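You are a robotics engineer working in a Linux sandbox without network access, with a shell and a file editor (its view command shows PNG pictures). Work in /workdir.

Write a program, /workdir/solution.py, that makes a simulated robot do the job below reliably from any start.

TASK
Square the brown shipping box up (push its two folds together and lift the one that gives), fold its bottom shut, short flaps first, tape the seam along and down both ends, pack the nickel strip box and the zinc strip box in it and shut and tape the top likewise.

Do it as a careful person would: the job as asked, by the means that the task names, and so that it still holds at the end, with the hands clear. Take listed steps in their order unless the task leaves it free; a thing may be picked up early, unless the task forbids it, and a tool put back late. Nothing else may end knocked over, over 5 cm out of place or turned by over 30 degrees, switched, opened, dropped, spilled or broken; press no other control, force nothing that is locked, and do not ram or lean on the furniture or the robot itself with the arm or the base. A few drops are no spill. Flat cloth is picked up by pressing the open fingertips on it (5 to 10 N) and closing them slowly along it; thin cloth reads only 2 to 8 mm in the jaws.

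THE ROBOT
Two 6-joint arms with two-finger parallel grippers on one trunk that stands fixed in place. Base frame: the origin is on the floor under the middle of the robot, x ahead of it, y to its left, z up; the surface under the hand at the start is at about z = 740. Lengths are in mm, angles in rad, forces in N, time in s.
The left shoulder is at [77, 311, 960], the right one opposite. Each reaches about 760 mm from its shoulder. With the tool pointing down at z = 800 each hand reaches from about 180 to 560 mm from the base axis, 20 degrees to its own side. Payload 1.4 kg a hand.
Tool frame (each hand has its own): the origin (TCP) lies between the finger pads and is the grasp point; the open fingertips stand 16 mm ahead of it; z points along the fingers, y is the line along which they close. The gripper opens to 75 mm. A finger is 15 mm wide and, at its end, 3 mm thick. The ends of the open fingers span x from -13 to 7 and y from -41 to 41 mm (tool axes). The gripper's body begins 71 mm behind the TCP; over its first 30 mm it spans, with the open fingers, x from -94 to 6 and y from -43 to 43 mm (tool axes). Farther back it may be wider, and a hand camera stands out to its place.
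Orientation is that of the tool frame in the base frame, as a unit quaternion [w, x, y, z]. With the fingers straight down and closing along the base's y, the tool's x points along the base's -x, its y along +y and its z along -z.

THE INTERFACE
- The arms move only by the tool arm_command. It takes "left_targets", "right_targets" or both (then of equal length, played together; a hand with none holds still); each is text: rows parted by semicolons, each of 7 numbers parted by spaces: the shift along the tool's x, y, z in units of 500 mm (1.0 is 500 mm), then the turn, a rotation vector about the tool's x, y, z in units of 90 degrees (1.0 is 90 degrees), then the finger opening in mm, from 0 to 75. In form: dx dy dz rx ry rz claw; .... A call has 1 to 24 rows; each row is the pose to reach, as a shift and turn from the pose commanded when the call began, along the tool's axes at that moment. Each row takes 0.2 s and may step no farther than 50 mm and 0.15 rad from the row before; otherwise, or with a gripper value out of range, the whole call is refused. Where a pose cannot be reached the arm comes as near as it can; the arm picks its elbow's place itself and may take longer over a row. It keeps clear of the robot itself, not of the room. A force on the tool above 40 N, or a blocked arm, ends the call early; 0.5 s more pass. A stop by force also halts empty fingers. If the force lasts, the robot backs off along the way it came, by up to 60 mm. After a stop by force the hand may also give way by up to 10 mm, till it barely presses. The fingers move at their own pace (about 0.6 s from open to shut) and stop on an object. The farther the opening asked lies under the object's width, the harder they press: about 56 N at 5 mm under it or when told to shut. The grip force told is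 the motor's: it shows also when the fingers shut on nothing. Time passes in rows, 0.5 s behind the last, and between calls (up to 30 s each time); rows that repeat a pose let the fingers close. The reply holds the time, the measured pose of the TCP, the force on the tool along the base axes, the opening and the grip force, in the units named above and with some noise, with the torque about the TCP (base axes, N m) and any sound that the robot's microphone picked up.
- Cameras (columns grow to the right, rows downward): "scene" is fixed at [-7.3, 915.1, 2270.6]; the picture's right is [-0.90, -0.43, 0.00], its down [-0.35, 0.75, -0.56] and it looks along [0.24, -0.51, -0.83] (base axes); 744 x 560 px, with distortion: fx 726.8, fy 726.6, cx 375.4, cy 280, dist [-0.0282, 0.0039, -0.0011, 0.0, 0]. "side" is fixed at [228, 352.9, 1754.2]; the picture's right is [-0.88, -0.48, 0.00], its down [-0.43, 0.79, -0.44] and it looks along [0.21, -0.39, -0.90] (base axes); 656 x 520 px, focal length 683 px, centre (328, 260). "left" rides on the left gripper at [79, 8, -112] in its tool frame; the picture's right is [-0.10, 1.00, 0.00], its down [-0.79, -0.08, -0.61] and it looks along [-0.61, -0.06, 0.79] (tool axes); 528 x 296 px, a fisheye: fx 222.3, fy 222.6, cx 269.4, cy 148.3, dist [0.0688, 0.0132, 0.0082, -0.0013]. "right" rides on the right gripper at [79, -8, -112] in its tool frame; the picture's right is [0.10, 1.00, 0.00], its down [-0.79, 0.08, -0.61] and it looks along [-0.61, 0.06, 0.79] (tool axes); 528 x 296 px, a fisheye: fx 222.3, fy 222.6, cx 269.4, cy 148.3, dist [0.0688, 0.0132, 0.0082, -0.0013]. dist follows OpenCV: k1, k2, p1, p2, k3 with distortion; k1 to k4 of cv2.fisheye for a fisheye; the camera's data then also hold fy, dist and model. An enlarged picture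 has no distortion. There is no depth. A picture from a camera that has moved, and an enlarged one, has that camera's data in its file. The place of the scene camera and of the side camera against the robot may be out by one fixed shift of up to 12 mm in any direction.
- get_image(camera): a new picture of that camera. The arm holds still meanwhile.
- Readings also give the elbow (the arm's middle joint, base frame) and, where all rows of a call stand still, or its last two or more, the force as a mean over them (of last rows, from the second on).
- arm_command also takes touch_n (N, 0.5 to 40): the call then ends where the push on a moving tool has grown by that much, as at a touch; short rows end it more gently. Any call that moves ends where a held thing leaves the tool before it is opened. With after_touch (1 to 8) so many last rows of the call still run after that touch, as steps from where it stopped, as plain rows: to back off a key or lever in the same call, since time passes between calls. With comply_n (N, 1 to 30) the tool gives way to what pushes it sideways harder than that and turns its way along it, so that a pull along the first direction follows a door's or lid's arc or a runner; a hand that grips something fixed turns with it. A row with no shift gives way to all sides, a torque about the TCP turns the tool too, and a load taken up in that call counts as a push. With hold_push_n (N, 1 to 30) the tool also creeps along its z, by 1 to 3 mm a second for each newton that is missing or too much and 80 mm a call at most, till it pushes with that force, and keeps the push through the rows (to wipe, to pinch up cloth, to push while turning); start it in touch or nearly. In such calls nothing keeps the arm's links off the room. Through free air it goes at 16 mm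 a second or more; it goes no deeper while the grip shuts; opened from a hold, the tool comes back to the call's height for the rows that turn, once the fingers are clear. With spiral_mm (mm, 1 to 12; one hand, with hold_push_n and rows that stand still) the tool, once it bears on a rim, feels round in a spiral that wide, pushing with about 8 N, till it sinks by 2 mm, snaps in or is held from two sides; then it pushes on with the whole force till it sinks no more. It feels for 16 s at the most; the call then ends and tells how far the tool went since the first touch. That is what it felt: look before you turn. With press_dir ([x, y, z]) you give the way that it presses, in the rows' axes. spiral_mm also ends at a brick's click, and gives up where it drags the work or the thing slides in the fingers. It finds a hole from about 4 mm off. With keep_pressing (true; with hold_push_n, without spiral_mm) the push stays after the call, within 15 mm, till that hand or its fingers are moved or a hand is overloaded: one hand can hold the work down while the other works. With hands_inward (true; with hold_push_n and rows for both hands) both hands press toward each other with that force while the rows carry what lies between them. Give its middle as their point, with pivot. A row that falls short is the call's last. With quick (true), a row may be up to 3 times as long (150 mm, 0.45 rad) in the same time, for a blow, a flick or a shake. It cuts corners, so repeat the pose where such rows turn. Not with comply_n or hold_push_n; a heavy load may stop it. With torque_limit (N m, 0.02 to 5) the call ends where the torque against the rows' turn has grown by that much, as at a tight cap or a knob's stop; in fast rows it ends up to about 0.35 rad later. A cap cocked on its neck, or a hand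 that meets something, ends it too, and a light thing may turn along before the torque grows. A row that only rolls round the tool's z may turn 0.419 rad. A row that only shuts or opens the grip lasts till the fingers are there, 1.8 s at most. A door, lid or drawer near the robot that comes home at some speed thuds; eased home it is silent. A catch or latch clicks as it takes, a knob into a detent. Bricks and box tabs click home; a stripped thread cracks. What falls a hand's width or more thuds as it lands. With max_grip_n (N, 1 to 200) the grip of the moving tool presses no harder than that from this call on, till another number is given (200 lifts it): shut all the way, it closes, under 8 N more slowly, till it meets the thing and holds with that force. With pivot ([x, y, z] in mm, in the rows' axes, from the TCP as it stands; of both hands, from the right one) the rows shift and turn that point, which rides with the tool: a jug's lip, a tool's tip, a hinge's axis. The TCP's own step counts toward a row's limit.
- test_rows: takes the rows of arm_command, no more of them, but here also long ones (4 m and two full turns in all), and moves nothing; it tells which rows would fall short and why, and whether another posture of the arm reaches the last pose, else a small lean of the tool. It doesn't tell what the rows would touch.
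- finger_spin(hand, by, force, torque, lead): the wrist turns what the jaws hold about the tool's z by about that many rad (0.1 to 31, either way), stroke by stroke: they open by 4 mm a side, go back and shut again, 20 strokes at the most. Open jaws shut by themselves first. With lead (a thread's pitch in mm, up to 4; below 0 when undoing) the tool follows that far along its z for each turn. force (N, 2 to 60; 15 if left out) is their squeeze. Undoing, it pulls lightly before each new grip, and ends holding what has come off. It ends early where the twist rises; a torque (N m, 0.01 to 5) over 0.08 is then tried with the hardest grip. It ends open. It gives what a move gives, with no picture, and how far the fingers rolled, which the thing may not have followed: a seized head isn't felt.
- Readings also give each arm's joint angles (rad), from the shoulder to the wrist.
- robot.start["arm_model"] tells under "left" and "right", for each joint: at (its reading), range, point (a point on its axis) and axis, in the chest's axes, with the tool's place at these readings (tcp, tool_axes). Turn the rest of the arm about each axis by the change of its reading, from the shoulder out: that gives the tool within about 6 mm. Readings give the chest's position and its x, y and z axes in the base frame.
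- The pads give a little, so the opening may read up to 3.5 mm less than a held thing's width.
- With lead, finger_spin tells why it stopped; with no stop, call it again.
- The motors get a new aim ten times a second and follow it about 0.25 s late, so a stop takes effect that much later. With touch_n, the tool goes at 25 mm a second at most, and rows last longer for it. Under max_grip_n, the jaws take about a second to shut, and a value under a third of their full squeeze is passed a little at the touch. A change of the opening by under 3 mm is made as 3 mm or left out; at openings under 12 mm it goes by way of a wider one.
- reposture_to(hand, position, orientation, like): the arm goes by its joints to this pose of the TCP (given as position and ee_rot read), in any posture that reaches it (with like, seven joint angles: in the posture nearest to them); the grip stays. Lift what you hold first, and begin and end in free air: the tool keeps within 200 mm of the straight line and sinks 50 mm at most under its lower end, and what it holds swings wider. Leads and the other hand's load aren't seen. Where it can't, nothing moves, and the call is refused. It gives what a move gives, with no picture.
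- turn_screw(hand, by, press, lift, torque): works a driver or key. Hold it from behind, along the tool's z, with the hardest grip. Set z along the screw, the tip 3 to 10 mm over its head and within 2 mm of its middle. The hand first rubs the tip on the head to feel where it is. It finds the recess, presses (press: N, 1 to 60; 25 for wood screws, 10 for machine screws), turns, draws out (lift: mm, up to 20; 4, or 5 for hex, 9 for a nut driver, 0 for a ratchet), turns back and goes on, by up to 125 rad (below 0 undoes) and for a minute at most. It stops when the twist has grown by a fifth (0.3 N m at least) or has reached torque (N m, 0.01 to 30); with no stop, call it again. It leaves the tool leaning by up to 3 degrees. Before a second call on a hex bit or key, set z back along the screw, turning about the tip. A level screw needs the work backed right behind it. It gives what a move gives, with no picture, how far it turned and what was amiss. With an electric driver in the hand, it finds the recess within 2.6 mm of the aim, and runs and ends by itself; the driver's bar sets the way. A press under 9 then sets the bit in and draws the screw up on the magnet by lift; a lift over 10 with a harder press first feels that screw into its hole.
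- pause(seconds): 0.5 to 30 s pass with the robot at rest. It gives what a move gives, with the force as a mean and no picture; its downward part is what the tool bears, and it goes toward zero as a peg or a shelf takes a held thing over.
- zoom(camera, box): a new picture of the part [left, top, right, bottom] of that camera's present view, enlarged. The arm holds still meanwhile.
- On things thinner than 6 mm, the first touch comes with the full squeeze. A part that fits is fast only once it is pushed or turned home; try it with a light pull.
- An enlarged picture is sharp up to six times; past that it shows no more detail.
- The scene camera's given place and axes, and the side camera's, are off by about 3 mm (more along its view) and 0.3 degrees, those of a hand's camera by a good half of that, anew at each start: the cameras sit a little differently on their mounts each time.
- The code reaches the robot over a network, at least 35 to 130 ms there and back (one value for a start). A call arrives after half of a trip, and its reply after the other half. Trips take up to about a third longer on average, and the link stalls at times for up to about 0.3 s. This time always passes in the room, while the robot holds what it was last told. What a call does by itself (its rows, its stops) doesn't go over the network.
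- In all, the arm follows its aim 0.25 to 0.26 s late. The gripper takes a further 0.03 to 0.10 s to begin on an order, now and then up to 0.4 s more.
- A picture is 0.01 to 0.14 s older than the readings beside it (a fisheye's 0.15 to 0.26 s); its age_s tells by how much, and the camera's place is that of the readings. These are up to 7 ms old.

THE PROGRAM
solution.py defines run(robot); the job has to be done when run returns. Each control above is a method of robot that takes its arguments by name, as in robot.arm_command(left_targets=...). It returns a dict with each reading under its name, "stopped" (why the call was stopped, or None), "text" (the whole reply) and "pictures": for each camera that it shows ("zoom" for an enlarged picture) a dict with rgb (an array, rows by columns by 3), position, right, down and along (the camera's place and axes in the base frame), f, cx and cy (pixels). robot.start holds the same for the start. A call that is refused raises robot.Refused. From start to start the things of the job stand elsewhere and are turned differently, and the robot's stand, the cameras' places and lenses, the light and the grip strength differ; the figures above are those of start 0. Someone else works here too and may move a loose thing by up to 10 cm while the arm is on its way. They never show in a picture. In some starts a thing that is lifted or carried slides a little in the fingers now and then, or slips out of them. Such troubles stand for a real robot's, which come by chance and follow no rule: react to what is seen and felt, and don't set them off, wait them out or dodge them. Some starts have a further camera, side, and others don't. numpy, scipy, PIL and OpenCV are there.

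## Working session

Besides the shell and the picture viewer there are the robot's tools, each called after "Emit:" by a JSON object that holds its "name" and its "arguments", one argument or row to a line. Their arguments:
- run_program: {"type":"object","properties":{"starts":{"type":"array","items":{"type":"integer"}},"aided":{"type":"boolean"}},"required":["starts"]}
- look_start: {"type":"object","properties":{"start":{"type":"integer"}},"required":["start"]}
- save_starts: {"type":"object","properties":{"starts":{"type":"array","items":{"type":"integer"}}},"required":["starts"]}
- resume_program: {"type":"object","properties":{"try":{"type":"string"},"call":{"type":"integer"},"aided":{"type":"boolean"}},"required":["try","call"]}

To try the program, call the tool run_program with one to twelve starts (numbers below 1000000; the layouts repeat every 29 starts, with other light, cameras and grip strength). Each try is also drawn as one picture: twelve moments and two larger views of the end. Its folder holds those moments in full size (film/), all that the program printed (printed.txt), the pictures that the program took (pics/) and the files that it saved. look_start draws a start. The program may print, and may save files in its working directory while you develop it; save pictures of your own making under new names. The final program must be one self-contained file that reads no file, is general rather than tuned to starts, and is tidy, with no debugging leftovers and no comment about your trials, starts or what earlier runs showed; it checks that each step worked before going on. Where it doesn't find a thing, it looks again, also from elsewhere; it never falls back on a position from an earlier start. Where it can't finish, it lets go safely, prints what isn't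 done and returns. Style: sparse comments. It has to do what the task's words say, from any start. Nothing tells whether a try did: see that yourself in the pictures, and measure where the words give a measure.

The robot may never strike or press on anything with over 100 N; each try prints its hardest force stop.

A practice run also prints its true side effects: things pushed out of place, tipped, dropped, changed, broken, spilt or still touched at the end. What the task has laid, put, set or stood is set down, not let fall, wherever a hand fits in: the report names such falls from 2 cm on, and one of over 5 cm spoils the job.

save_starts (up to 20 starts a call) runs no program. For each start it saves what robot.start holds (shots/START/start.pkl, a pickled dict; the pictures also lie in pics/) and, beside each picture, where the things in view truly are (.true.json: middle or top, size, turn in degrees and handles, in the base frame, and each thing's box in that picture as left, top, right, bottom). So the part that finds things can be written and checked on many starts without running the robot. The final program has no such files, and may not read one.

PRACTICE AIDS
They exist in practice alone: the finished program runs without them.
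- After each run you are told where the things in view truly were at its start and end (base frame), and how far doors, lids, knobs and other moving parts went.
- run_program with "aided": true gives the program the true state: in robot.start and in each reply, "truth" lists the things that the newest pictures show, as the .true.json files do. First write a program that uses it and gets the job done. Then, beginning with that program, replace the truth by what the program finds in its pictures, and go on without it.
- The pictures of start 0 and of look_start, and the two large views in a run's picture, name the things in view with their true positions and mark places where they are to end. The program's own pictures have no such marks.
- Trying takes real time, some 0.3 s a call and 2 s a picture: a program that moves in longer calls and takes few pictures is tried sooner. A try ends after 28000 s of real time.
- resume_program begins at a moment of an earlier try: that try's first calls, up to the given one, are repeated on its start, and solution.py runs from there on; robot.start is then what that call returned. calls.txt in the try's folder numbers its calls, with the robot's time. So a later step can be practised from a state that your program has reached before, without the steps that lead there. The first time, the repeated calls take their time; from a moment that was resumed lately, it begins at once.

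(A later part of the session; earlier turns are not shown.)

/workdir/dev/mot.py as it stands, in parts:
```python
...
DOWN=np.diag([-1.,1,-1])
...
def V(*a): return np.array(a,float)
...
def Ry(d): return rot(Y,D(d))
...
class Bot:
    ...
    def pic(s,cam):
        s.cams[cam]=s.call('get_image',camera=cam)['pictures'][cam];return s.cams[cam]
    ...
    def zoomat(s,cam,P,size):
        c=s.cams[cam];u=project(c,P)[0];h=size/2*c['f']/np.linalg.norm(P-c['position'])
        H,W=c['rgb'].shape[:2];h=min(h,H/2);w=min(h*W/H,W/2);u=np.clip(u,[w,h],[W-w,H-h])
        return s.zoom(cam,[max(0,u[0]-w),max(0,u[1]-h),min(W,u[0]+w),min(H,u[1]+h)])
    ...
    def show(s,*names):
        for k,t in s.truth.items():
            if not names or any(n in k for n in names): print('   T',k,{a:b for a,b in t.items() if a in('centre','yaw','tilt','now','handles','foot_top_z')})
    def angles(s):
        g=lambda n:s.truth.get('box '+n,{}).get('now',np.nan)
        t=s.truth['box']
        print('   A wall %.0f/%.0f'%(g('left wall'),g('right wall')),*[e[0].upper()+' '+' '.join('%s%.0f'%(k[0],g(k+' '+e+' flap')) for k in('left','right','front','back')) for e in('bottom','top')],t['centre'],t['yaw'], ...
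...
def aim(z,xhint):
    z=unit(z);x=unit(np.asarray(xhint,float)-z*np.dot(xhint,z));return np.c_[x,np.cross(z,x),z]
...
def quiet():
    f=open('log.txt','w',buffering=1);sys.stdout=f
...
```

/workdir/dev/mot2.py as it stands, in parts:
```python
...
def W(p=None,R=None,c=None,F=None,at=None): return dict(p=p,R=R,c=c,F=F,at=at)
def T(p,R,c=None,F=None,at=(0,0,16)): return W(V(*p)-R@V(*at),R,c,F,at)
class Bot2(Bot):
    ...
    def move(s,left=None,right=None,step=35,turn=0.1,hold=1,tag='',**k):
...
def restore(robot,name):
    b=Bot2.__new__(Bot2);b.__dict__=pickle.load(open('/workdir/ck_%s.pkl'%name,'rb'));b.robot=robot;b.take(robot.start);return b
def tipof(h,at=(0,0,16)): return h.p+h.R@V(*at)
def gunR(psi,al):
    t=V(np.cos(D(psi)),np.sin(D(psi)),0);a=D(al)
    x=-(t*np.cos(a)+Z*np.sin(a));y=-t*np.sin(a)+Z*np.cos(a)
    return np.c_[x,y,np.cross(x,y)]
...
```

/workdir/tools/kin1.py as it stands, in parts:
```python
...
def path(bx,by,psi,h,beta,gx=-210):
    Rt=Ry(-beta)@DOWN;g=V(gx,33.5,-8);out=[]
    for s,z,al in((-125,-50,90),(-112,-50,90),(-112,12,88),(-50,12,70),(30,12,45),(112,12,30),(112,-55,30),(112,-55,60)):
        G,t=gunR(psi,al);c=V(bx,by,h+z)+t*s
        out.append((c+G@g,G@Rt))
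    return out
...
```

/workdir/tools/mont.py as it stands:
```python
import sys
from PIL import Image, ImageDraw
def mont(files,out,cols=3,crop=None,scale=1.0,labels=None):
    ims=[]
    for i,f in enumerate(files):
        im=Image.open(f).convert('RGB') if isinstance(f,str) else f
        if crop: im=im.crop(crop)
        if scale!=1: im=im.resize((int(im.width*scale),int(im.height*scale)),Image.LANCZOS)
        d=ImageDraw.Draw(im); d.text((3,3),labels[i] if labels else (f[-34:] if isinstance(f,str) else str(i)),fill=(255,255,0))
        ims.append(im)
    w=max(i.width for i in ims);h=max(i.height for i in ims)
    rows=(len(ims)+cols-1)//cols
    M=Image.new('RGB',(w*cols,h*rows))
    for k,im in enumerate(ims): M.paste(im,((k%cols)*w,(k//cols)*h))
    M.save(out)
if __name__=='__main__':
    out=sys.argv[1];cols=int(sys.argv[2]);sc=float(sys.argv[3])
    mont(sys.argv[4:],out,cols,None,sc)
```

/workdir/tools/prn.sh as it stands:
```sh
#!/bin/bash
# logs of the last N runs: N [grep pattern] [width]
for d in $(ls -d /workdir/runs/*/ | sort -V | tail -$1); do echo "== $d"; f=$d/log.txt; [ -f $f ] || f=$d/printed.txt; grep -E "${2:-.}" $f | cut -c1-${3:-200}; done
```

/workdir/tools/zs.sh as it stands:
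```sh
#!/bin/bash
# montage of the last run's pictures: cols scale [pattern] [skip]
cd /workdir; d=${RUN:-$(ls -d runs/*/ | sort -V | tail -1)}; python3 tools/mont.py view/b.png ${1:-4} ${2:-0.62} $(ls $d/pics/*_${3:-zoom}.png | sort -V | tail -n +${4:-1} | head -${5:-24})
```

View /workdir/view/b.png

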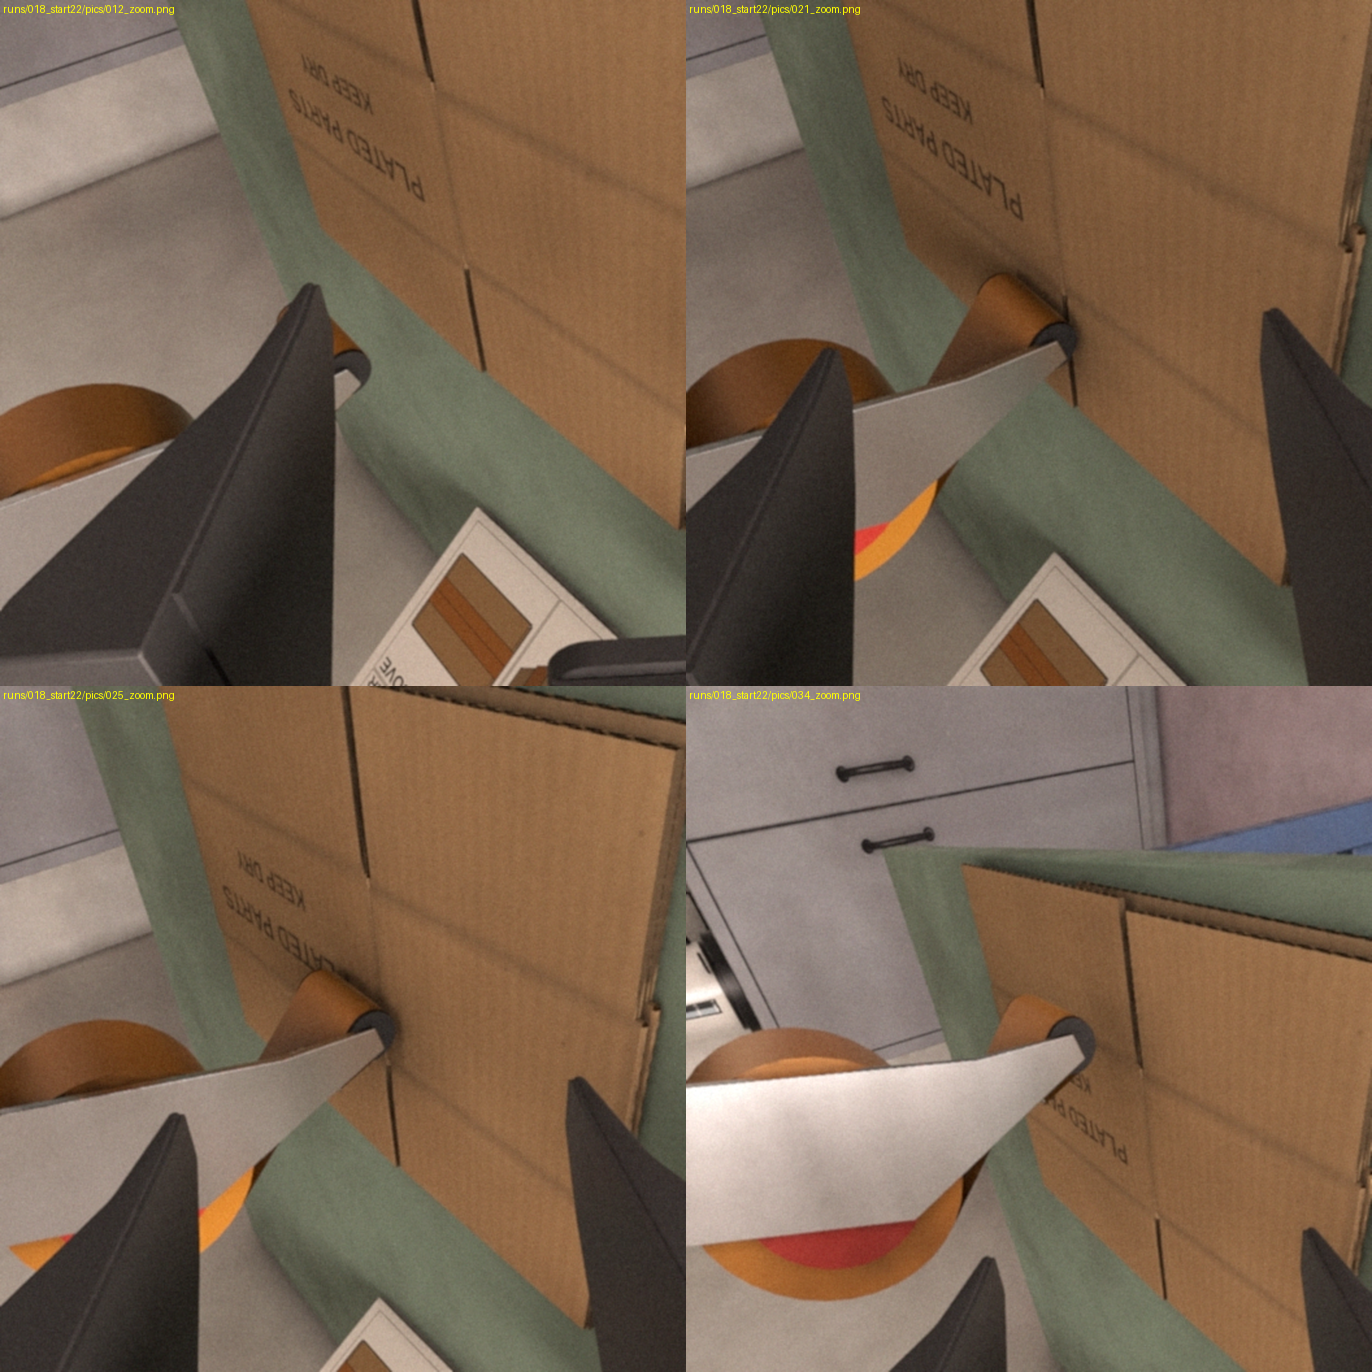

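```bash
cd /workdir; ls runs; ls runs/017*/pics runs/008*/pics | grep png | tr '\n' ' '; cat tools/gunmeas.py
```

```text
003_start6
004_start12
005_start4
006_start12
007_start26
008_start21
009_start12
010_start26
011_start12
012_start12
013_start12
014_start12
014_start128
014_start157
014_start41
014_start70
014_start99
015_start12
016_start26
017_start22
018_start22
000_left.png 000_right.png 000_scene.png 000_side.png 005_zoom.png 007_zoom.png 011_zoom.png 013_zoom.png 019_zoom.png 021_zoom.png 000_left.png 000_right.png 000_scene.png 000_side.png 001_side.png 002_scene.png 005_right.png 006_zoom.png 010_right.png 011_zoom.png 015_right.png 016_side.png 017_scene.png 019_left.png import sys;sys.path.insert(0,'/workdir/dev')
from geo import *
def gv(png,g,z,s=.25,xr=(-170,170),yr=(-90,90),shift=(0,0)):
    c=load(png);a=np.radians(g['yaw']);xs=np.arange(*xr,s);ys=np.arange(yr[1],yr[0],-s)
    Xg,Yg=np.meshgrid(xs,ys)
    P=np.c_[g['centre'][0]+shift[0]+Xg.ravel()*np.cos(a)-Yg.ravel()*np.sin(a),g['centre'][1]+shift[1]+Xg.ravel()*np.sin(a)+Yg.ravel()*np.cos(a),np.full(Xg.size,z)]
    uv=project(c,P).astype(np.float32)
    im=cv2.remap(c['rgb'],uv[:,0].reshape(Xg.shape),uv[:,1].reshape(Xg.shape),cv2.INTER_CUBIC)[:,:,::-1].copy()
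    im=np.clip(255*(im/255.)**.7,0,255).astype(np.uint8)
    for x in range(-160,170,20):
        u=int((x-xr[0])/s);cv2.line(im,(u,0),(u,im.shape[0]),(255,255,255),1);cv2.putText(im,str(x),(u+2,14),0,.45,(0,255,255))
    for y in range(-80,90,20):
        v=int((yr[1]-y)/s);cv2.line(im,(0,v),(im.shape[1],v),(255,255,255),1);cv2.putText(im,str(y),(2,v-2),0,.45,(0,255,255))
    return im
T=json.load(open('shots/6/pics/000_side.true.json'))['things'];g=[t for t in T if 'gun' in t['name']][0];print(g)
cv2.imwrite('view/a.png',np.vstack([gv('runs/003_start6/pics/006_zoom.png',g,797),gv('runs/003_start6/pics/006_zoom.png',g,741)]))
print({k:v for k,v in load('runs/003_start6/pics/006_zoom.png').items() if k!='rgb'})
```

```bash
cd /workdir; python3 tools/gunmeas.py >/dev/null; python3 - <<'E'
import cv2
a=cv2.imread('view/a.png');h=a.shape[0]//2
cv2.imwrite('view/a.png',a[:h])
E
P=runs/017_start22/pics; python3 tools/mont.py view/b.png 2 1.2 $P/006_zoom.png $P/011_zoom.png
```

```text
(no output)
```

View /workdir/view/a.png

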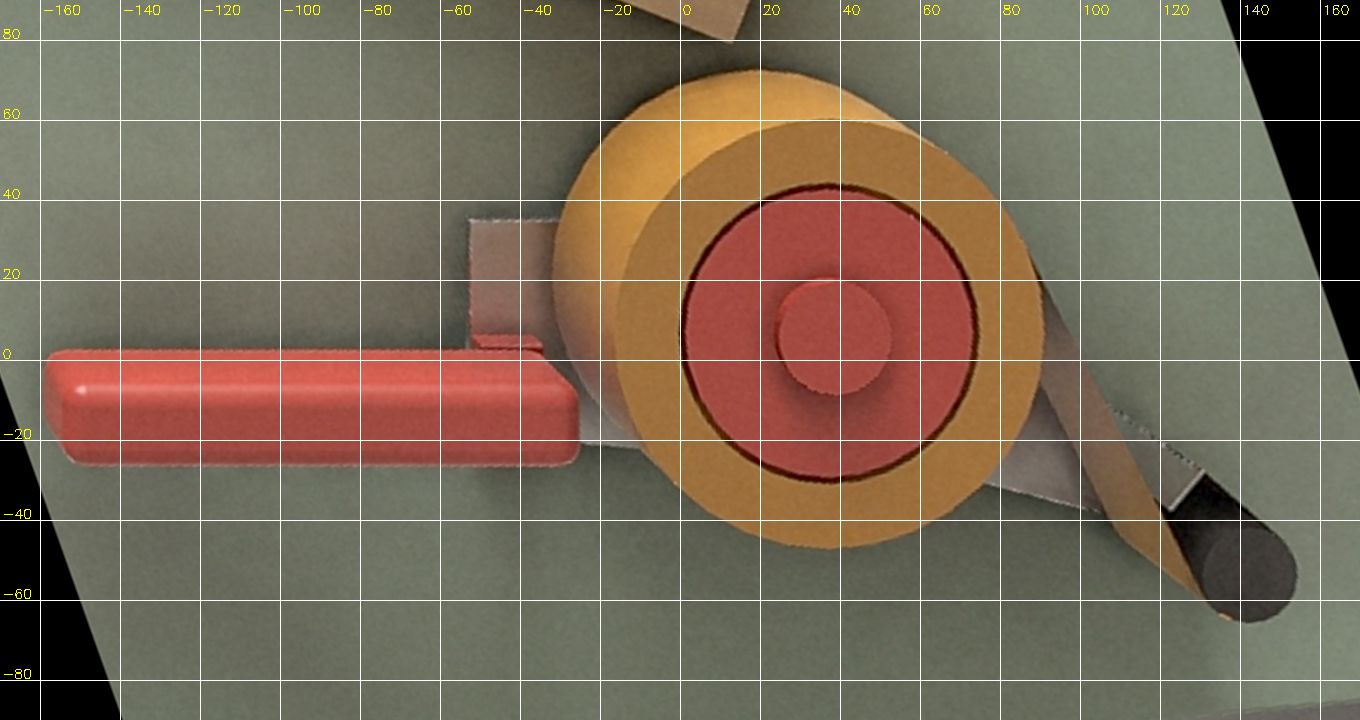

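View /workdir/view/b.png

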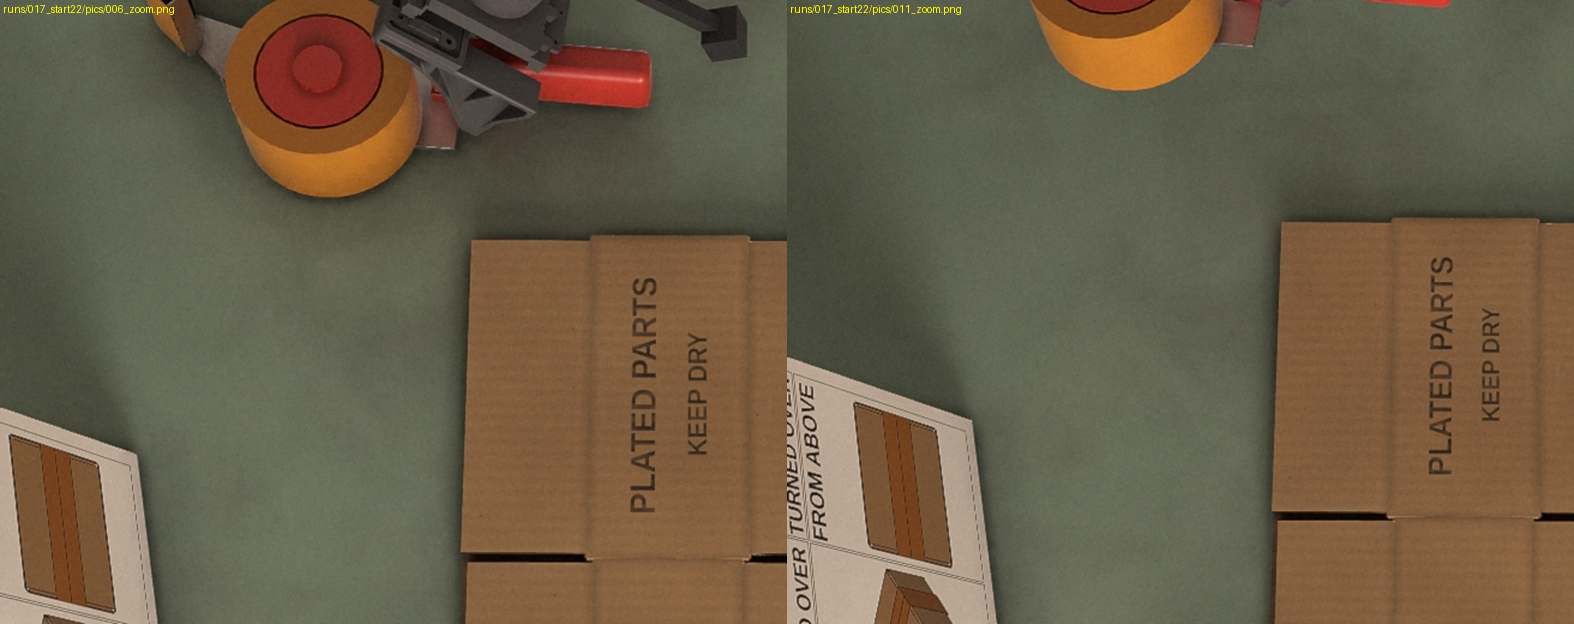

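```bash
cd /workdir; cat > solution.py <<'E'
import sys;sys.path.insert(0,'/workdir/dev')
from mot2 import *
def run(robot):
    quiet();b=restore(robot,'g');L,R=b.L,b.R
    Rt=Ry(-35)@DOWN;gp=V(-195,33.5,-8);at=Rt.T@-gp
    def go(x,z,al=70,F=0,y=-195,**k): return b.move(right=T(V(x,y,z),gunR(180,al)@Rt,at=at,F=-F*Z),**k)
    def look():
        b.pic('left');c=tipof(R,at);b.zoomat('left',c+V(25,0,10),190);print('   roller',c);b.show('gun','tape');b.angles()
    b.move(left=W(V(400,40,850),aim(V(.1,-1,-.45),V(-1,0,0))))
    for al,F in((45,8),(25,8)):
        go(500,790,al)
        go(500,764,al,step=10,F=0,hold=2)
        go(500,760,al,step=10,F=F,hold=2);look()
        go(440,760,al,step=10,F=F,hold=2);look()
        go(440,790,al,step=10,F=0,hold=2);look()
E
```

```text
(no output)
```

Emit:
{"name": "resume_program", "arguments": {
  "try": "018_start22",
  "call": 8,
  "aided": true
}}

```text
start 22: the program ran to its end; ended at 37 s after 23 calls; force stops 0; side effects: ct gun is still touched; picture: runs/019_start22/film.png
truly, at the start (base frame, mm): brown shipping box middle [404.0, -117.0, 742.0], turned -92.0 degrees; nickel strip box middle [383.0, 121.0, 758.0], turned -70.0 degrees; brown shipping box inside top [364.0, -115.0, 813.0], turned -92.0 degrees; zinc strip box middle [523.0, 72.0, 758.0], turned 117.0 degrees; brown shipping box front bottom flap middle [323.0, -114.0, 742.0], turned to 0.0 degrees (shut 90.0, open 0.0); brown shipping box back bottom flap middle [317.0, -254.0, 751.0], turned to 0.0 degrees (shut 90.0, open 0.0); brown shipping box back wall middle [399.0, -257.0, 751.0], turned to 178.0 degrees (shut 90.0, open 0.0); brown shipping box left bottom flap middle [328.0, -84.0, 748.0], turned to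 0.0 degrees (shut 90.0, open 0.0); brown shipping box left wall middle [405.0, -87.0, 748.0], turned to 2.0 degrees (shut 90.0, open 0.0); brown shipping box right bottom flap middle [320.0, -284.0, 744.0], turned to -0.0 degrees (shut 90.0, open 0.0); brown shipping box right wall middle [397.0, -287.0, 744.0], turned to 2.0 degrees (shut 90.0, open 0.0); brown shipping box front top flap middle [485.0, -120.0, 742.0], turned to 0.0 degrees (shut 90.0, open 0.0); brown shipping box back top flap middle [480.0, -260.0, 751.0], turned to 0.0 degrees (shut 90.0, open 0.0); brown shipping box left top flap middle [483.0, -90.0, 748.0], turned to 0.0 degrees (shut 90.0, open 0.0); brown shipping box right top flap middle [475.0, -290.0, 744.0], turned to -0.0 degrees (shut 90.0, open 0.0); red tape gun middle [557.0, -452.0, 769.0], turned -7.0 degrees
truly, at the end (base frame, mm): brown shipping box middle [404.0, -117.0, 742.0], turned -92.0 degrees; nickel strip box middle [383.0, 121.0, 758.0], turned -70.0 degrees; brown shipping box inside top [364.0, -115.0, 813.0], turned -92.0 degrees; zinc strip box middle [523.0, 72.0, 758.0], turned 117.0 degrees; red tape gun middle [336.0, -197.0, 899.0], turned 0.0 degrees; brown shipping box left wall middle [405.0, -87.0, 748.0], turned to 2.0 degrees (shut 90.0, open 0.0); brown shipping box back bottom flap middle [317.0, -254.0, 751.0], turned to 0.0 degrees (shut 90.0, open 0.0); brown shipping box left bottom flap middle [328.0, -84.0, 748.0], turned to 0.0 degrees (shut 90.0, open 0.0); brown shipping box left top flap middle [483.0, -90.0, 748.0], turned to 0.0 degrees (shut 90.0, open 0.0); brown shipping box front bottom flap middle [323.0, -114.0, 742.0], turned to 0.0 degrees (shut 90.0, open 0.0); brown shipping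 box right bottom flap middle [320.0, -284.0, 744.0], turned to -0.0 degrees (shut 90.0, open 0.0); brown shipping box front top flap middle [485.0, -120.0, 742.0], turned to 0.1 degrees (shut 90.0, open 0.0); brown shipping box back wall middle [399.0, -257.0, 751.0], turned to 178.0 degrees (shut 90.0, open 0.0); brown shipping box right wall middle [397.0, -287.0, 744.0], turned to 2.0 degrees (shut 90.0, open 0.0); brown shipping box back top flap middle [480.0, -260.0, 750.0], turned to 0.5 degrees (shut 90.0, open 0.0); brown shipping box right top flap middle [475.0, -290.0, 744.0], turned to -0.0 degrees (shut 90.0, open 0.0)
truly, parts that move: brown shipping box front bottom flap turns from 90 (shut) to 0 (open) degrees: 0 at the start, 0 to 0 on the way, 0 at the end; brown shipping box back bottom flap turns from 90 (shut) to 0 (open) degrees: 0 at the start, 0 to 0 on the way, 0 at the end; brown shipping box back wall turns from 90 (shut) to 0 (open) degrees: 178 at the start, 178 to 178 on the way, 178 at the end; brown shipping box left bottom flap turns from 90 (shut) to 0 (open) degrees: 0 at the start, 0 to 0 on the way, 0 at the end; brown shipping box left wall turns from 90 (shut) to 0 (open) degrees: 2 at the start, 2 to 2 on the way, 2 at the end; brown shipping box right bottom flap turns from 90 (shut) to 0 (open) degrees: -0 at the start, -0 to -0 on the way, -0 at the end; brown shipping box right wall turns from 90 (shut) to 0 (open) degrees: 2 at the start, 2 to 2 on the way, 2 at the end; brown shipping box front top flap turns from 90 (shut) to 0 (open) degrees: 0 at the start, 0 to 0.1 on the way, 0.1 at the end
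```

```bash
cd /workdir; tools/prn.sh 1 . 200; tools/zs.sh 3 0.9
```

```text
== /workdir/runs/019_start22/
9  l p(402,40,852) e(2,0,2) eR(0,-1,-0) f(-4,-0,1) gap75 q(16,36,118,-14,32,41)  
10  r p(384,-186,949) e(-2,1,-3) eR(-0,1,0) f(-0,1,-2) gap22 q(-10,8,137,3,29,75)  
11  r p(385,-186,928) e(-1,1,2) eR(-0,-1,1) f(0,-0,-1) gap22 q(-10,13,139,-4,28,75)  
12  r p(384,-186,923) e(-2,1,2) eR(0,-1,1) f(-0,-0,7) gap22 q(-10,14,139,-6,28,75)  
   roller [ 502.31 -191.23  764.37]
   T red tape gun {'centre': [437.0, -195.0, 900.0], 'yaw': 2.0, 'tilt': 92, 'foot_top_z': [746.0, 1055.0], 'handles': [[360.0, -196.0, 955.0]]}
   A wall 2/2 B l0 r-0 f0 b0 T l0 r-0 f0 b1 [404.0, -117.0, 742.0] -92.0 0
15  r p(328,-187,922) e(2,-0,-0) eR(-1,-2,0) f(4,0,2) gap22 q(-12,3,152,-5,28,70)  
   roller [ 448.14 -197.25  764.56]
   T red tape gun {'centre': [382.0, -198.0, 899.0], 'yaw': 0.0, 'tilt': 90, 'foot_top_z': [747.0, 1051.0], 'handles': [[303.0, -197.0, 952.0]]}
   A wall 2/2 B l0 r-0 f0 b0 T l0 r-0 f0 b0 [404.0, -117.0, 742.0] -92.0 0
18  r p(327,-188,952) e(1,-1,1) eR(-1,-2,0) f(0,1,-7) gap22 q(-12,-4,149,5,28,70)  
   roller [ 447.2  -196.18  794.82]
   T red tape gun {'centre': [379.0, -197.0, 927.0], 'yaw': 0.0, 'tilt': 91, 'foot_top_z': [773.0, 1081.0], 'handles': [[302.0, -197.0, 982.0]]}
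   A wall 2/2 B l0 r-0 f0 b0 T l0 r-0 f0 b0 [404.0, -117.0, 742.0] -92.0 0
21  r p(334,-187,899) e(-4,0,-4) eR(-0,1,-0) f(-1,-1,-1) gap22 q(-12,17,161,-50,25,77)  
22  r p(334,-186,879) e(-3,1,3) eR(0,-1,1) f(-1,-1,0) gap22 q(-12,27,161,-62,24,77)  
23  r p(335,-186,875) e(-2,1,2) eR(0,-1,1) f(-2,0,7) gap22 q(-12,28,160,-64,23,77)  
   roller [ 499.96 -191.39  765.28]
   T red tape gun {'centre': [394.0, -195.0, 870.0], 'yaw': 1.0, 'tilt': 92, 'foot_top_z': [747.0, 994.0], 'handles': [[303.0, -197.0, 895.0]]}
   A wall 2/2 B l0 r-0 f0 b0 T l0 r-0 f0 b1 [404.0, -117.0, 742.0] -92.0 0
26  r p(278,-187,874) e(1,-0,1) eR(-1,-1,-0) f(2,1,1) gap22 q(-16,24,173,-66,22,70)  
   roller [ 443.57 -198.    765.26]
   T red tape gun {'centre': [340.0, -198.0, 870.0], 'yaw': 0.0, 'tilt': 91, 'foot_top_z': [748.0, 991.0], 'handles': [[248.0, -197.0, 893.0]]}
   A wall 2/2 B l0 r-0 f0 b0 T l0 r-0 f0 b0 [404.0, -117.0, 742.0] -92.0 0
29  r p(278,-188,905) e(0,-1,2) eR(-1,-2,0) f(-0,2,-6) gap22 q(-17,6,172,-47,21,70)  
   roller [ 443.87 -196.3   797.75]
   T red tape gun {'centre': [336.0, -197.0, 899.0], 'yaw': 0.0, 'tilt': 91, 'foot_top_z': [776.0, 1023.0], 'handles': [[245.0, -197.0, 924.0]]}
   A wall 2/2 B l0 r-0 f0 b0 T l0 r-0 f0 b0 [404.0, -117.0, 742.0] -92.0 0
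```

View /workdir/view/b.png

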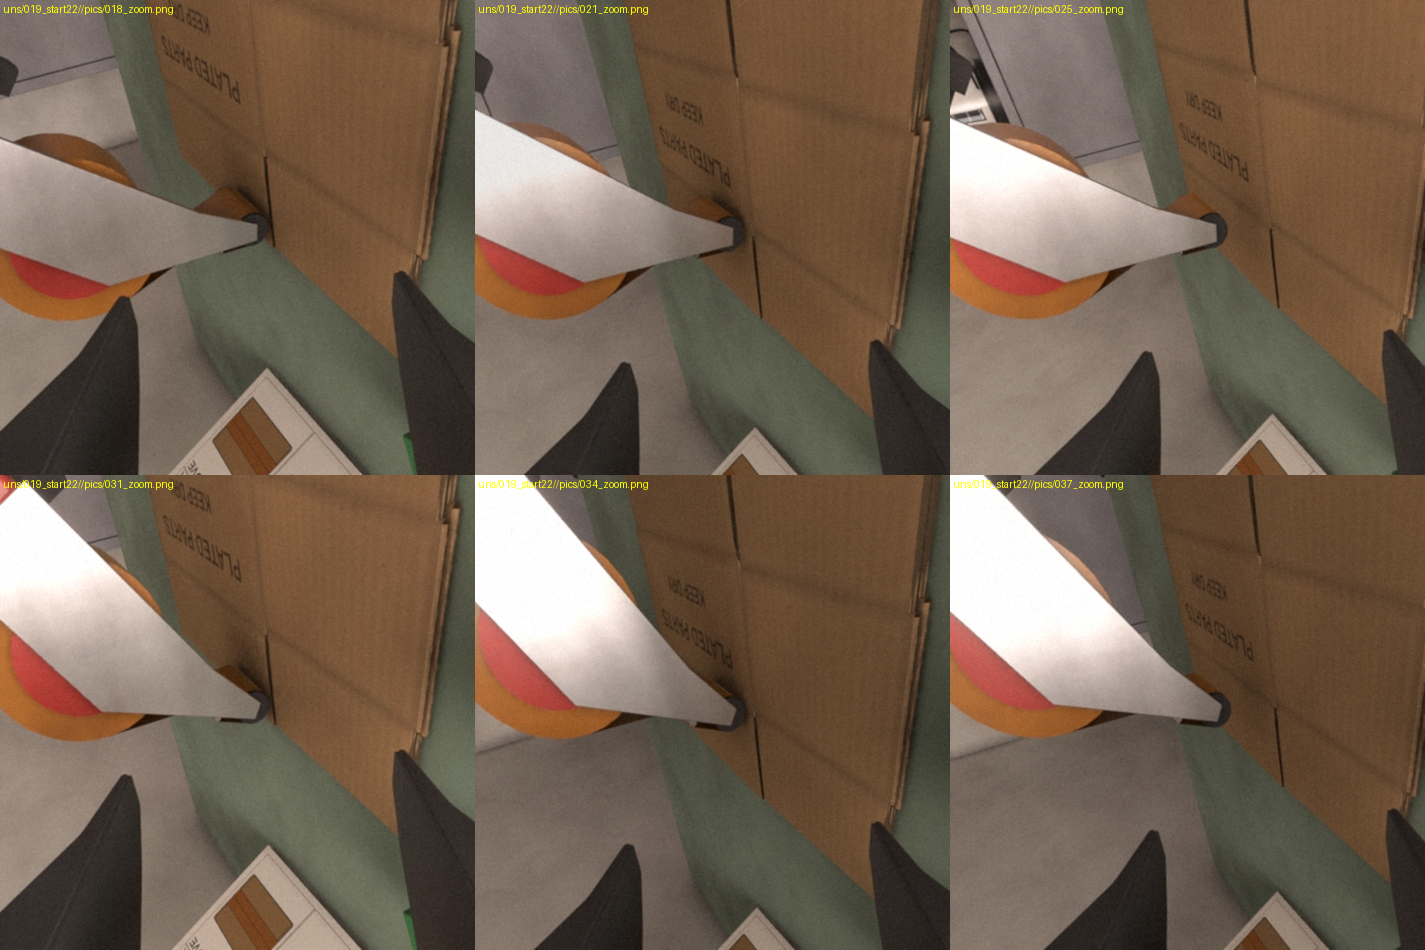

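```bash
cd /workdir; cat > solution.py <<'E'
import sys;sys.path.insert(0,'/workdir/dev')
from mot2 import *
def run(robot):
    quiet();b=restore(robot,'g');L,R=b.L,b.R
    Rt=Ry(-35)@DOWN;gp=V(-195,33.5,-8);at=Rt.T@-gp
    def go(x,z,al=70,F=0,y=-205,**k): return b.move(right=T(V(x,y,z),gunR(180,al)@Rt,at=at,F=-F*Z),**k)
    def look():
        b.pic('left');c=tipof(R,at);b.zoomat('left',c+V(0,0,10),190);print('   roller',c);b.show('gun','tape');print(b.r['text'][-300:] if 0 else '')
    b.move(left=W(V(330,-20,850),aim(V(.25,-1,-.45),V(-1,0,0))))
    for al,F,x0,x1 in((60,16,430,370),(60,16,370,430),(95,10,430,370),(95,10,370,430)):
        go(x0,790,al)
        go(x0,764,al,step=10,F=0,hold=2)
        go(x0,760,al,step=10,F=F,hold=8)
        r=go(x1,760,al,step=4,F=F,hold=2);look()
        go(x1,790,al,step=10,F=0,hold=2)
    look()
    print(r['text'])
E
```

```text
(no output)
```

Emit:
{"name": "resume_program", "arguments": {
  "try": "018_start22",
  "call": 8,
  "aided": true
}}

```text
start 22: the program ran to its end; ended at 67 s after 31 calls; force stops 0; side effects: ct gun is still touched; picture: runs/020_start22/film.png
truly, at the start (base frame, mm): brown shipping box middle [404.0, -117.0, 742.0], turned -92.0 degrees; nickel strip box middle [383.0, 121.0, 758.0], turned -70.0 degrees; brown shipping box inside top [364.0, -115.0, 813.0], turned -92.0 degrees; zinc strip box middle [523.0, 72.0, 758.0], turned 117.0 degrees; brown shipping box front bottom flap middle [323.0, -114.0, 742.0], turned to 0.0 degrees (shut 90.0, open 0.0); brown shipping box back bottom flap middle [317.0, -254.0, 751.0], turned to 0.0 degrees (shut 90.0, open 0.0); brown shipping box back wall middle [399.0, -257.0, 751.0], turned to 178.0 degrees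 (shut 90.0, open 0.0); brown shipping box left bottom flap middle [328.0, -84.0, 748.0], turned to 0.0 degrees (shut 90.0, open 0.0); brown shipping box left wall middle [405.0, -87.0, 748.0], turned to 2.0 degrees (shut 90.0, open 0.0); brown shipping box right bottom flap middle [320.0, -284.0, 744.0], turned to -0.0 degrees (shut 90.0, open 0.0); brown shipping box right wall middle [397.0, -287.0, 744.0], turned to 2.0 degrees (shut 90.0, open 0.0); brown shipping box front top flap middle [485.0, -120.0, 742.0], turned to 0.0 degrees (shut 90.0, open 0.0); brown shipping box back top flap middle [480.0, -260.0, 751.0], turned to 0.0 degrees (shut 90.0, open 0.0); brown shipping box left top flap middle [483.0, -90.0, 748.0], turned to 0.0 degrees (shut 90.0, open 0.0); brown shipping box right top flap middle [475.0, -290.0, 744.0], turned to -0.0 degrees (shut 90.0, open 0.0); red tape gun middle [557.0, -452.0, 769.0], turned -7.0 degrees
truly, at the end (base frame, mm): brown shipping box middle [404.0, -117.0, 742.0], turned -92.0 degrees; nickel strip box middle [383.0, 121.0, 758.0], turned -70.0 degrees; brown shipping box inside top [364.0, -115.0, 813.0], turned -92.0 degrees; zinc strip box middle [523.0, 72.0, 758.0], turned 117.0 degrees; red tape gun middle [496.0, -212.0, 917.0], turned -178.0 degrees; brown shipping box left bottom flap middle [328.0, -84.0, 748.0], turned to 0.0 degrees (shut 90.0, open 0.0); brown shipping box front bottom flap middle [323.0, -114.0, 742.0], turned to 0.1 degrees (shut 90.0, open 0.0); brown shipping box left wall middle [405.0, -87.0, 748.0], turned to 2.0 degrees (shut 90.0, open 0.0); brown shipping box left top flap middle [483.0, -90.0, 748.0], turned to 0.0 degrees (shut 90.0, open 0.0); brown shipping box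 front top flap middle [485.0, -120.0, 742.0], turned to 0.1 degrees (shut 90.0, open 0.0); brown shipping box back top flap middle [480.0, -260.0, 751.0], turned to 0.0 degrees (shut 90.0, open 0.0); brown shipping box right top flap middle [475.0, -290.0, 744.0], turned to 0.0 degrees (shut 90.0, open 0.0); brown shipping box back wall middle [399.0, -257.0, 751.0], turned to 178.0 degrees (shut 90.0, open 0.0); brown shipping box back bottom flap middle [317.0, -254.0, 751.0], turned to 0.0 degrees (shut 90.0, open 0.0); brown shipping box right wall middle [397.0, -287.0, 744.0], turned to 2.0 degrees (shut 90.0, open 0.0); brown shipping box right bottom flap middle [320.0, -284.0, 744.0], turned to 0.0 degrees (shut 90.0, open 0.0)
truly, parts that move: brown shipping box front bottom flap turns from 90 (shut) to 0 (open) degrees: 0 at the start, 0 to 0.1 on the way, 0.1 at the end; brown shipping box back bottom flap turns from 90 (shut) to 0 (open) degrees: 0 at the start, 0 to 0 on the way, 0 at the end; brown shipping box back wall turns from 90 (shut) to 0 (open) degrees: 178 at the start, 178 to 178 on the way, 178 at the end; brown shipping box left bottom flap turns from 90 (shut) to 0 (open) degrees: 0 at the start, 0 to 0 on the way, 0 at the end; brown shipping box left wall turns from 90 (shut) to 0 (open) degrees: 2 at the start, 2 to 2 on the way, 2 at the end; brown shipping box right bottom flap turns from 90 (shut) to 0 (open) degrees: -0 at the start, -0 to -0 on the way, 0 at the end; brown shipping box right wall turns from 90 (shut) to 0 (open) degrees: 2 at the start, 2 to 2 on the way, 2 at the end; brown shipping box front top flap turns from 90 (shut) to 0 (open) degrees: 0 at the start, 0 to 0.1 on the way, 0.1 at the end
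```

```bash
cd /workdir; tools/prn.sh 1 . 200; tools/zs.sh 3 0.9
```

```text
== /workdir/runs/020_start22/
9  l p(324,-18,844) e(-6,2,-6) eR(1,2,-1) f(1,-0,2) gap75 q(31,30,139,-45,49,62)  
10  r p(361,-197,973) e(-1,0,-3) eR(0,1,-0) f(3,-1,-4) gap22 q(-12,6,128,35,31,69)  
11  r p(360,-197,951) e(-1,0,2) eR(0,-0,0) f(-0,0,-2) gap22 q(-12,8,131,28,30,69)  
12  r p(358,-197,946) e(-3,0,0) eR(1,0,0) f(-1,-1,16) gap22 q(-12,9,132,28,30,69)  
13  r p(304,-197,943) e(3,-0,-3) eR(-1,-3,0) f(4,0,9) gap22 q(-15,-2,144,29,31,62)  
   roller [ 381.86 -209.36  761.01]
   T red tape gun {'centre': [353.0, -207.0, 911.0], 'yaw': -1.0, 'tilt': 90, 'foot_top_z': [747.0, 1074.0], 'handles': [[289.0, -207.0, 981.0]]}
16  r p(302,-197,974) e(0,-0,-1) eR(-0,-1,0) f(1,1,-7) gap22 q(-15,-6,139,40,30,62)  
17  r p(302,-197,975) e(0,-0,-1) eR(-0,-1,0) f(1,1,-7) gap22 q(-15,-6,139,40,30,62)  
18  r p(302,-197,951) e(0,0,1) eR(0,-0,0) f(1,0,-1) gap22 q(-15,-2,142,34,30,62)  
19  r p(299,-197,946) e(-2,0,0) eR(1,0,0) f(-1,-1,17) gap22 q(-16,-2,144,32,29,62)  
20  r p(355,-194,951) e(-7,2,6) eR(3,5,-0) f(-4,0,15) gap22 q(-12,9,131,31,29,70)  
   roller [ 408.31 -192.86  760.5 ]
   T red tape gun {'centre': [397.0, -203.0, 914.0], 'yaw': 8.0, 'tilt': 95, 'foot_top_z': [747.0, 1082.0], 'handles': [[344.0, -208.0, 993.0]]}
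23  r p(363,-198,972) e(2,-1,-4) eR(-1,1,-1) f(0,0,-7) gap22 q(-12,5,128,34,32,70)  
24  r p(480,-197,983) e(0,0,2) eR(0,-1,-0) f(-6,2,-5) gap22 q(-8,43,71,82,36,77)  
25  r p(480,-197,959) e(-0,0,3) eR(0,0,-0) f(-0,-0,-3) gap22 q(-8,44,74,78,36,77)  
26  r p(480,-198,950) e(0,-2,-1) eR(-1,-0,0) f(-0,-1,8) gap22 q(-8,45,74,76,37,77)  
27  r p(422,-196,951) e(1,1,-1) eR(0,-0,-0) f(6,-1,6) gap22 q(-9,33,95,69,37,75)  
   roller [ 372.87 -203.76  758.87]
   T red tape gun {'centre': [437.0, -205.0, 898.0], 'yaw': 173.0, 'tilt': 91, 'foot_top_z': [737.0, 1058.0], 'handles': [[432.0, -206.0, 993.0]]}
30  r p(419,-199,974) e(-1,-2,-7) eR(-1,-0,1) f(-0,1,-7) gap22 q(-9,30,92,75,38,74)  
31  r p(419,-199,974) e(-1,-2,-7) eR(-1,-0,1) f(-0,1,-7) gap22 q(-9,30,92,75,38,74)  
32  r p(417,-198,954) e(-4,-1,-2) eR(-1,-0,1) f(0,0,-2) gap22 q(-9,31,95,71,38,74)  
33  r p(418,-200,950) e(-2,-3,-1) eR(-1,-0,0) f(1,-1,9) gap22 q(-9,32,95,70,38,74)  
34  r p(475,-198,948) e(-5,-1,-4) eR(-1,3,-0) f(-7,1,4) gap22 q(-8,45,75,78,37,78)  
   roller [ 415.62 -207.95  758.91]
   T red tape gun {'centre': [486.0, -211.0, 894.0], 'yaw': -180.0, 'tilt': 89, 'foot_top_z': [731.0, 1056.0], 'handles': [[487.0, -210.0, 989.0]]}
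37  r p(483,-198,974) e(2,-2,-7) eR(-0,1,-0) f(0,-0,-7) gap22 q(-8,44,69,83,37,77)  
   roller [ 429.11 -207.58  783.92]
   T red tape gun {'centre': [496.0, -212.0, 917.0], 'yaw': -178.0, 'tilt': 89, 'foot_top_z': [755.0, 1079.0], 'handles': [[494.0, -211.0, 1012.0]]}
t: 65.3
left_position: [323.6, -18.4, 842.8]
left_ee_rot: [0.084, -0.068, 0.839, -0.533]
left_force: [-0.1, 0.1, 0.5]
left_mean force: [0.23, 0.36, 2.02]
left_torque: [0.06, 0.07, -0.07]
left_finger_gap: 75.0
left_grasp_force: 0.1
left_joint angles: [0.541, 0.532, 0.0, 2.442, -0.822, 0.867, 1.093]
left_elbow: [192.1, 221.1, 1187.0]
right_position: [475.2, -198.1, 947.5]
right_ee_rot: [-0.364, 0.652, 0.604, 0.281]
right_force: [-6.8, 0.6, 4.7]
right_mean force: [-7.17, 1.37, 4.43]
right_torque: [-0.07, 0.69, 0.11]
right_finger_gap: 21.8
right_grasp_force: 55.5
right_joint angles: [-0.138, 0.784, 0.0, 1.302, 1.365, 0.651, 1.354]
right_elbow: [264.0, -328.1, 1146.9]
right joints allow a turn about the tool's z of: [0.698, -3.491]
chest position: [-0.1, 0.0, 960.1]
chest axes: [[1.0, 0.0, 0.0001], [0.0, 1.0, 0.0], [-0.0001, 0.0, 1.0]]
```

View /workdir/view/b.png

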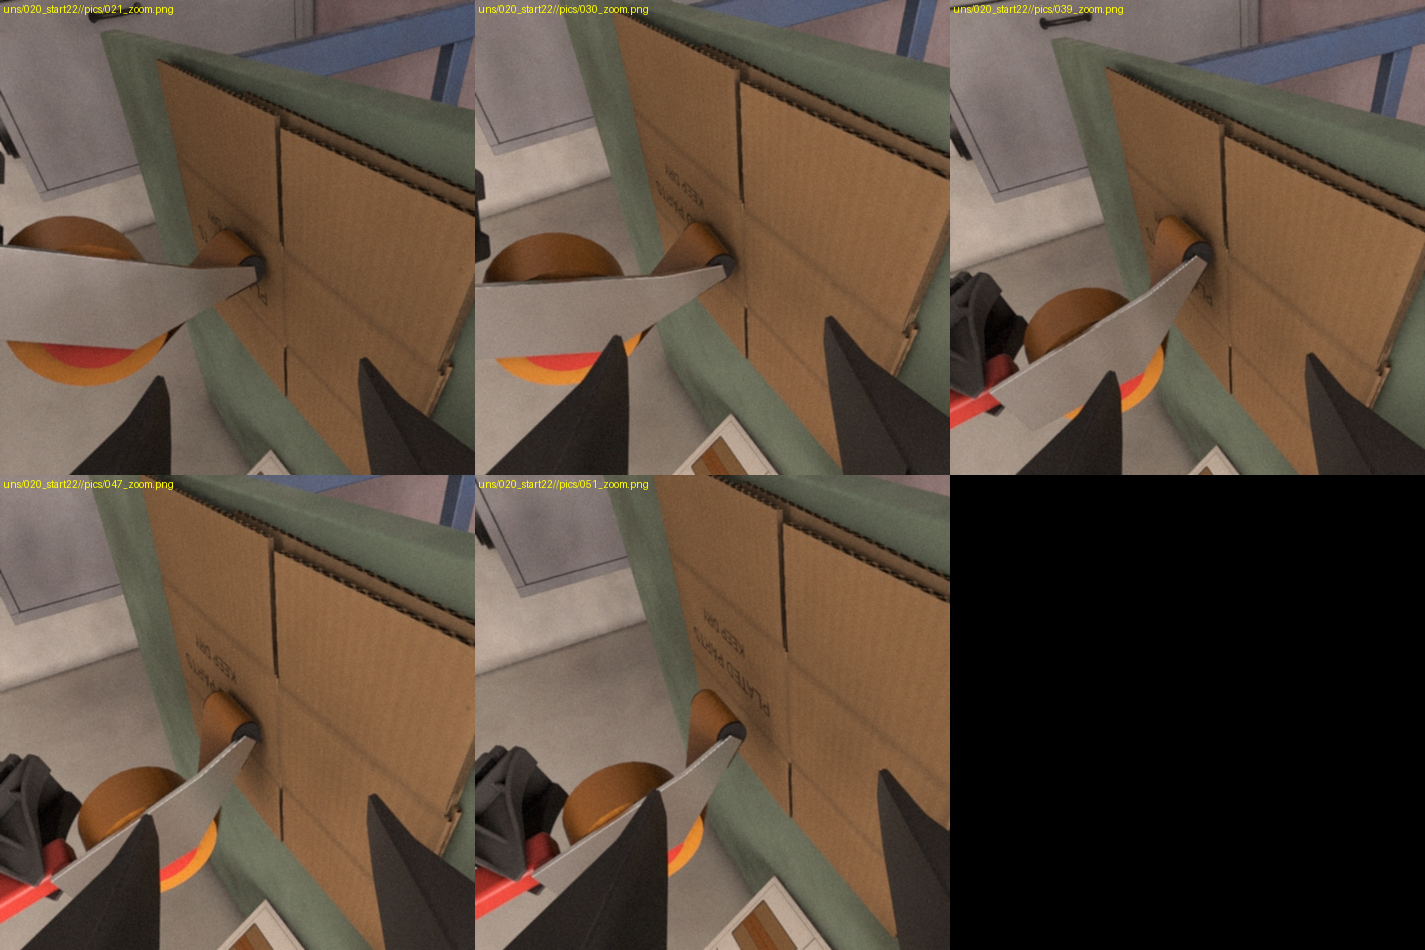

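```bash
cd /workdir; cat > solution.py <<'E'
import sys;sys.path.insert(0,'/workdir/dev')
from mot2 import *
def run(robot):
    quiet();b=restore(robot,'g');L,R=b.L,b.R
    Rt=Ry(-35)@DOWN;gp=V(-195,33.5,-8);at=Rt.T@-gp
    def go(x,z,al=70,F=0,y=-84,**k): return b.move(right=T(V(x,y,z),gunR(180,al)@Rt,at=at,F=-F*Z),**k)
    def look():
        b.pic('left');c=tipof(R,at);b.zoomat('left',c+V(0,0,10),190);print('   roller',c);b.show('gun','tape');print(b.r['text'][-300:] if 0 else '')
    b.move(left=[W(V(330,90,900)),W(V(330,100,870),aim(V(.25,-1,-.55),V(-1,0,0)))])
    for al,F,x0,x1 in((60,6,410,350),(40,8,410,470),(95,8,400,340)):
        go(x0,790,al)
        go(x0,764,al,step=10,F=0,hold=2)
        go(x0,760,al,step=10,F=F,hold=8)
        r=go(x1,760,al,step=4,F=F,hold=2);look()
        go(x1,790,al,step=10,F=0,hold=2);look()
E
```

```text
(no output)
```

Emit:
{"name": "resume_program", "arguments": {
  "try": "018_start22",
  "call": 8,
  "aided": true
}}

```text
start 22: the program ran to its end; ended at 55 s after 28 calls; force stops 0; side effects: ct gun is still touched; picture: runs/021_start22/film.png
truly, at the start (base frame, mm): brown shipping box middle [404.0, -117.0, 742.0], turned -92.0 degrees; nickel strip box middle [383.0, 121.0, 758.0], turned -70.0 degrees; brown shipping box inside top [364.0, -115.0, 813.0], turned -92.0 degrees; zinc strip box middle [523.0, 72.0, 758.0], turned 117.0 degrees; brown shipping box front bottom flap middle [323.0, -114.0, 742.0], turned to 0.0 degrees (shut 90.0, open 0.0); brown shipping box back bottom flap middle [317.0, -254.0, 751.0], turned to 0.0 degrees (shut 90.0, open 0.0); brown shipping box back wall middle [399.0, -257.0, 751.0], turned to 178.0 degrees (shut 90.0, open 0.0); brown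 shipping box left bottom flap middle [328.0, -84.0, 748.0], turned to 0.0 degrees (shut 90.0, open 0.0); brown shipping box left wall middle [405.0, -87.0, 748.0], turned to 2.0 degrees (shut 90.0, open 0.0); brown shipping box right bottom flap middle [320.0, -284.0, 744.0], turned to -0.0 degrees (shut 90.0, open 0.0); brown shipping box right wall middle [397.0, -287.0, 744.0], turned to 2.0 degrees (shut 90.0, open 0.0); brown shipping box front top flap middle [485.0, -120.0, 742.0], turned to 0.0 degrees (shut 90.0, open 0.0); brown shipping box back top flap middle [480.0, -260.0, 751.0], turned to 0.0 degrees (shut 90.0, open 0.0); brown shipping box left top flap middle [483.0, -90.0, 748.0], turned to 0.0 degrees (shut 90.0, open 0.0); brown shipping box right top flap middle [475.0, -290.0, 744.0], turned to -0.0 degrees (shut 90.0, open 0.0); red tape gun middle [557.0, -452.0, 769.0], turned -7.0 degrees
truly, at the end (base frame, mm): brown shipping box middle [404.0, -117.0, 742.0], turned -92.0 degrees; nickel strip box middle [383.0, 121.0, 758.0], turned -70.0 degrees; brown shipping box inside top [364.0, -115.0, 813.0], turned -92.0 degrees; zinc strip box middle [523.0, 72.0, 758.0], turned 117.0 degrees; red tape gun middle [406.0, -91.0, 919.0], turned -173.0 degrees; brown shipping box left bottom flap middle [328.0, -84.0, 748.0], turned to 0.4 degrees (shut 90.0, open 0.0); brown shipping box left wall middle [405.0, -87.0, 748.0], turned to 2.0 degrees (shut 90.0, open 0.0); brown shipping box left top flap middle [483.0, -90.0, 748.0], turned to 0.3 degrees (shut 90.0, open 0.0); brown shipping box front bottom flap middle [323.0, -114.0, 742.0], turned to 0.0 degrees (shut 90.0, open 0.0); brown shipping box front top flap middle [485.0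, -120.0, 742.0], turned to 0.0 degrees (shut 90.0, open 0.0); brown shipping box back wall middle [399.0, -257.0, 751.0], turned to 178.0 degrees (shut 90.0, open 0.0); brown shipping box back bottom flap middle [317.0, -254.0, 751.0], turned to 0.0 degrees (shut 90.0, open 0.0); brown shipping box back top flap middle [480.0, -260.0, 751.0], turned to 0.0 degrees (shut 90.0, open 0.0); brown shipping box right wall middle [397.0, -287.0, 744.0], turned to 2.0 degrees (shut 90.0, open 0.0); brown shipping box right bottom flap middle [320.0, -284.0, 744.0], turned to -0.0 degrees (shut 90.0, open 0.0); brown shipping box right top flap middle [475.0, -290.0, 744.0], turned to -0.0 degrees (shut 90.0, open 0.0)
truly, parts that move: brown shipping box front bottom flap turns from 90 (shut) to 0 (open) degrees: 0 at the start, 0 to 0 on the way, 0 at the end; brown shipping box back bottom flap turns from 90 (shut) to 0 (open) degrees: 0 at the start, 0 to 0 on the way, 0 at the end; brown shipping box back wall turns from 90 (shut) to 0 (open) degrees: 178 at the start, 178 to 178 on the way, 178 at the end; brown shipping box left bottom flap turns from 90 (shut) to 0 (open) degrees: 0 at the start, 0 to 0.4 on the way, 0.4 at the end; brown shipping box left wall turns from 90 (shut) to 0 (open) degrees: 2 at the start, 2 to 2 on the way, 2 at the end; brown shipping box right bottom flap turns from 90 (shut) to 0 (open) degrees: -0 at the start, -0 to -0 on the way, -0 at the end; brown shipping box right wall turns from 90 (shut) to 0 (open) degrees: 2 at the start, 2 to 2 on the way, 2 at the end; brown shipping box front top flap turns from 90 (shut) to 0 (open) degrees: 0 at the start, 0 to 0 on the way, 0 at the end
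```

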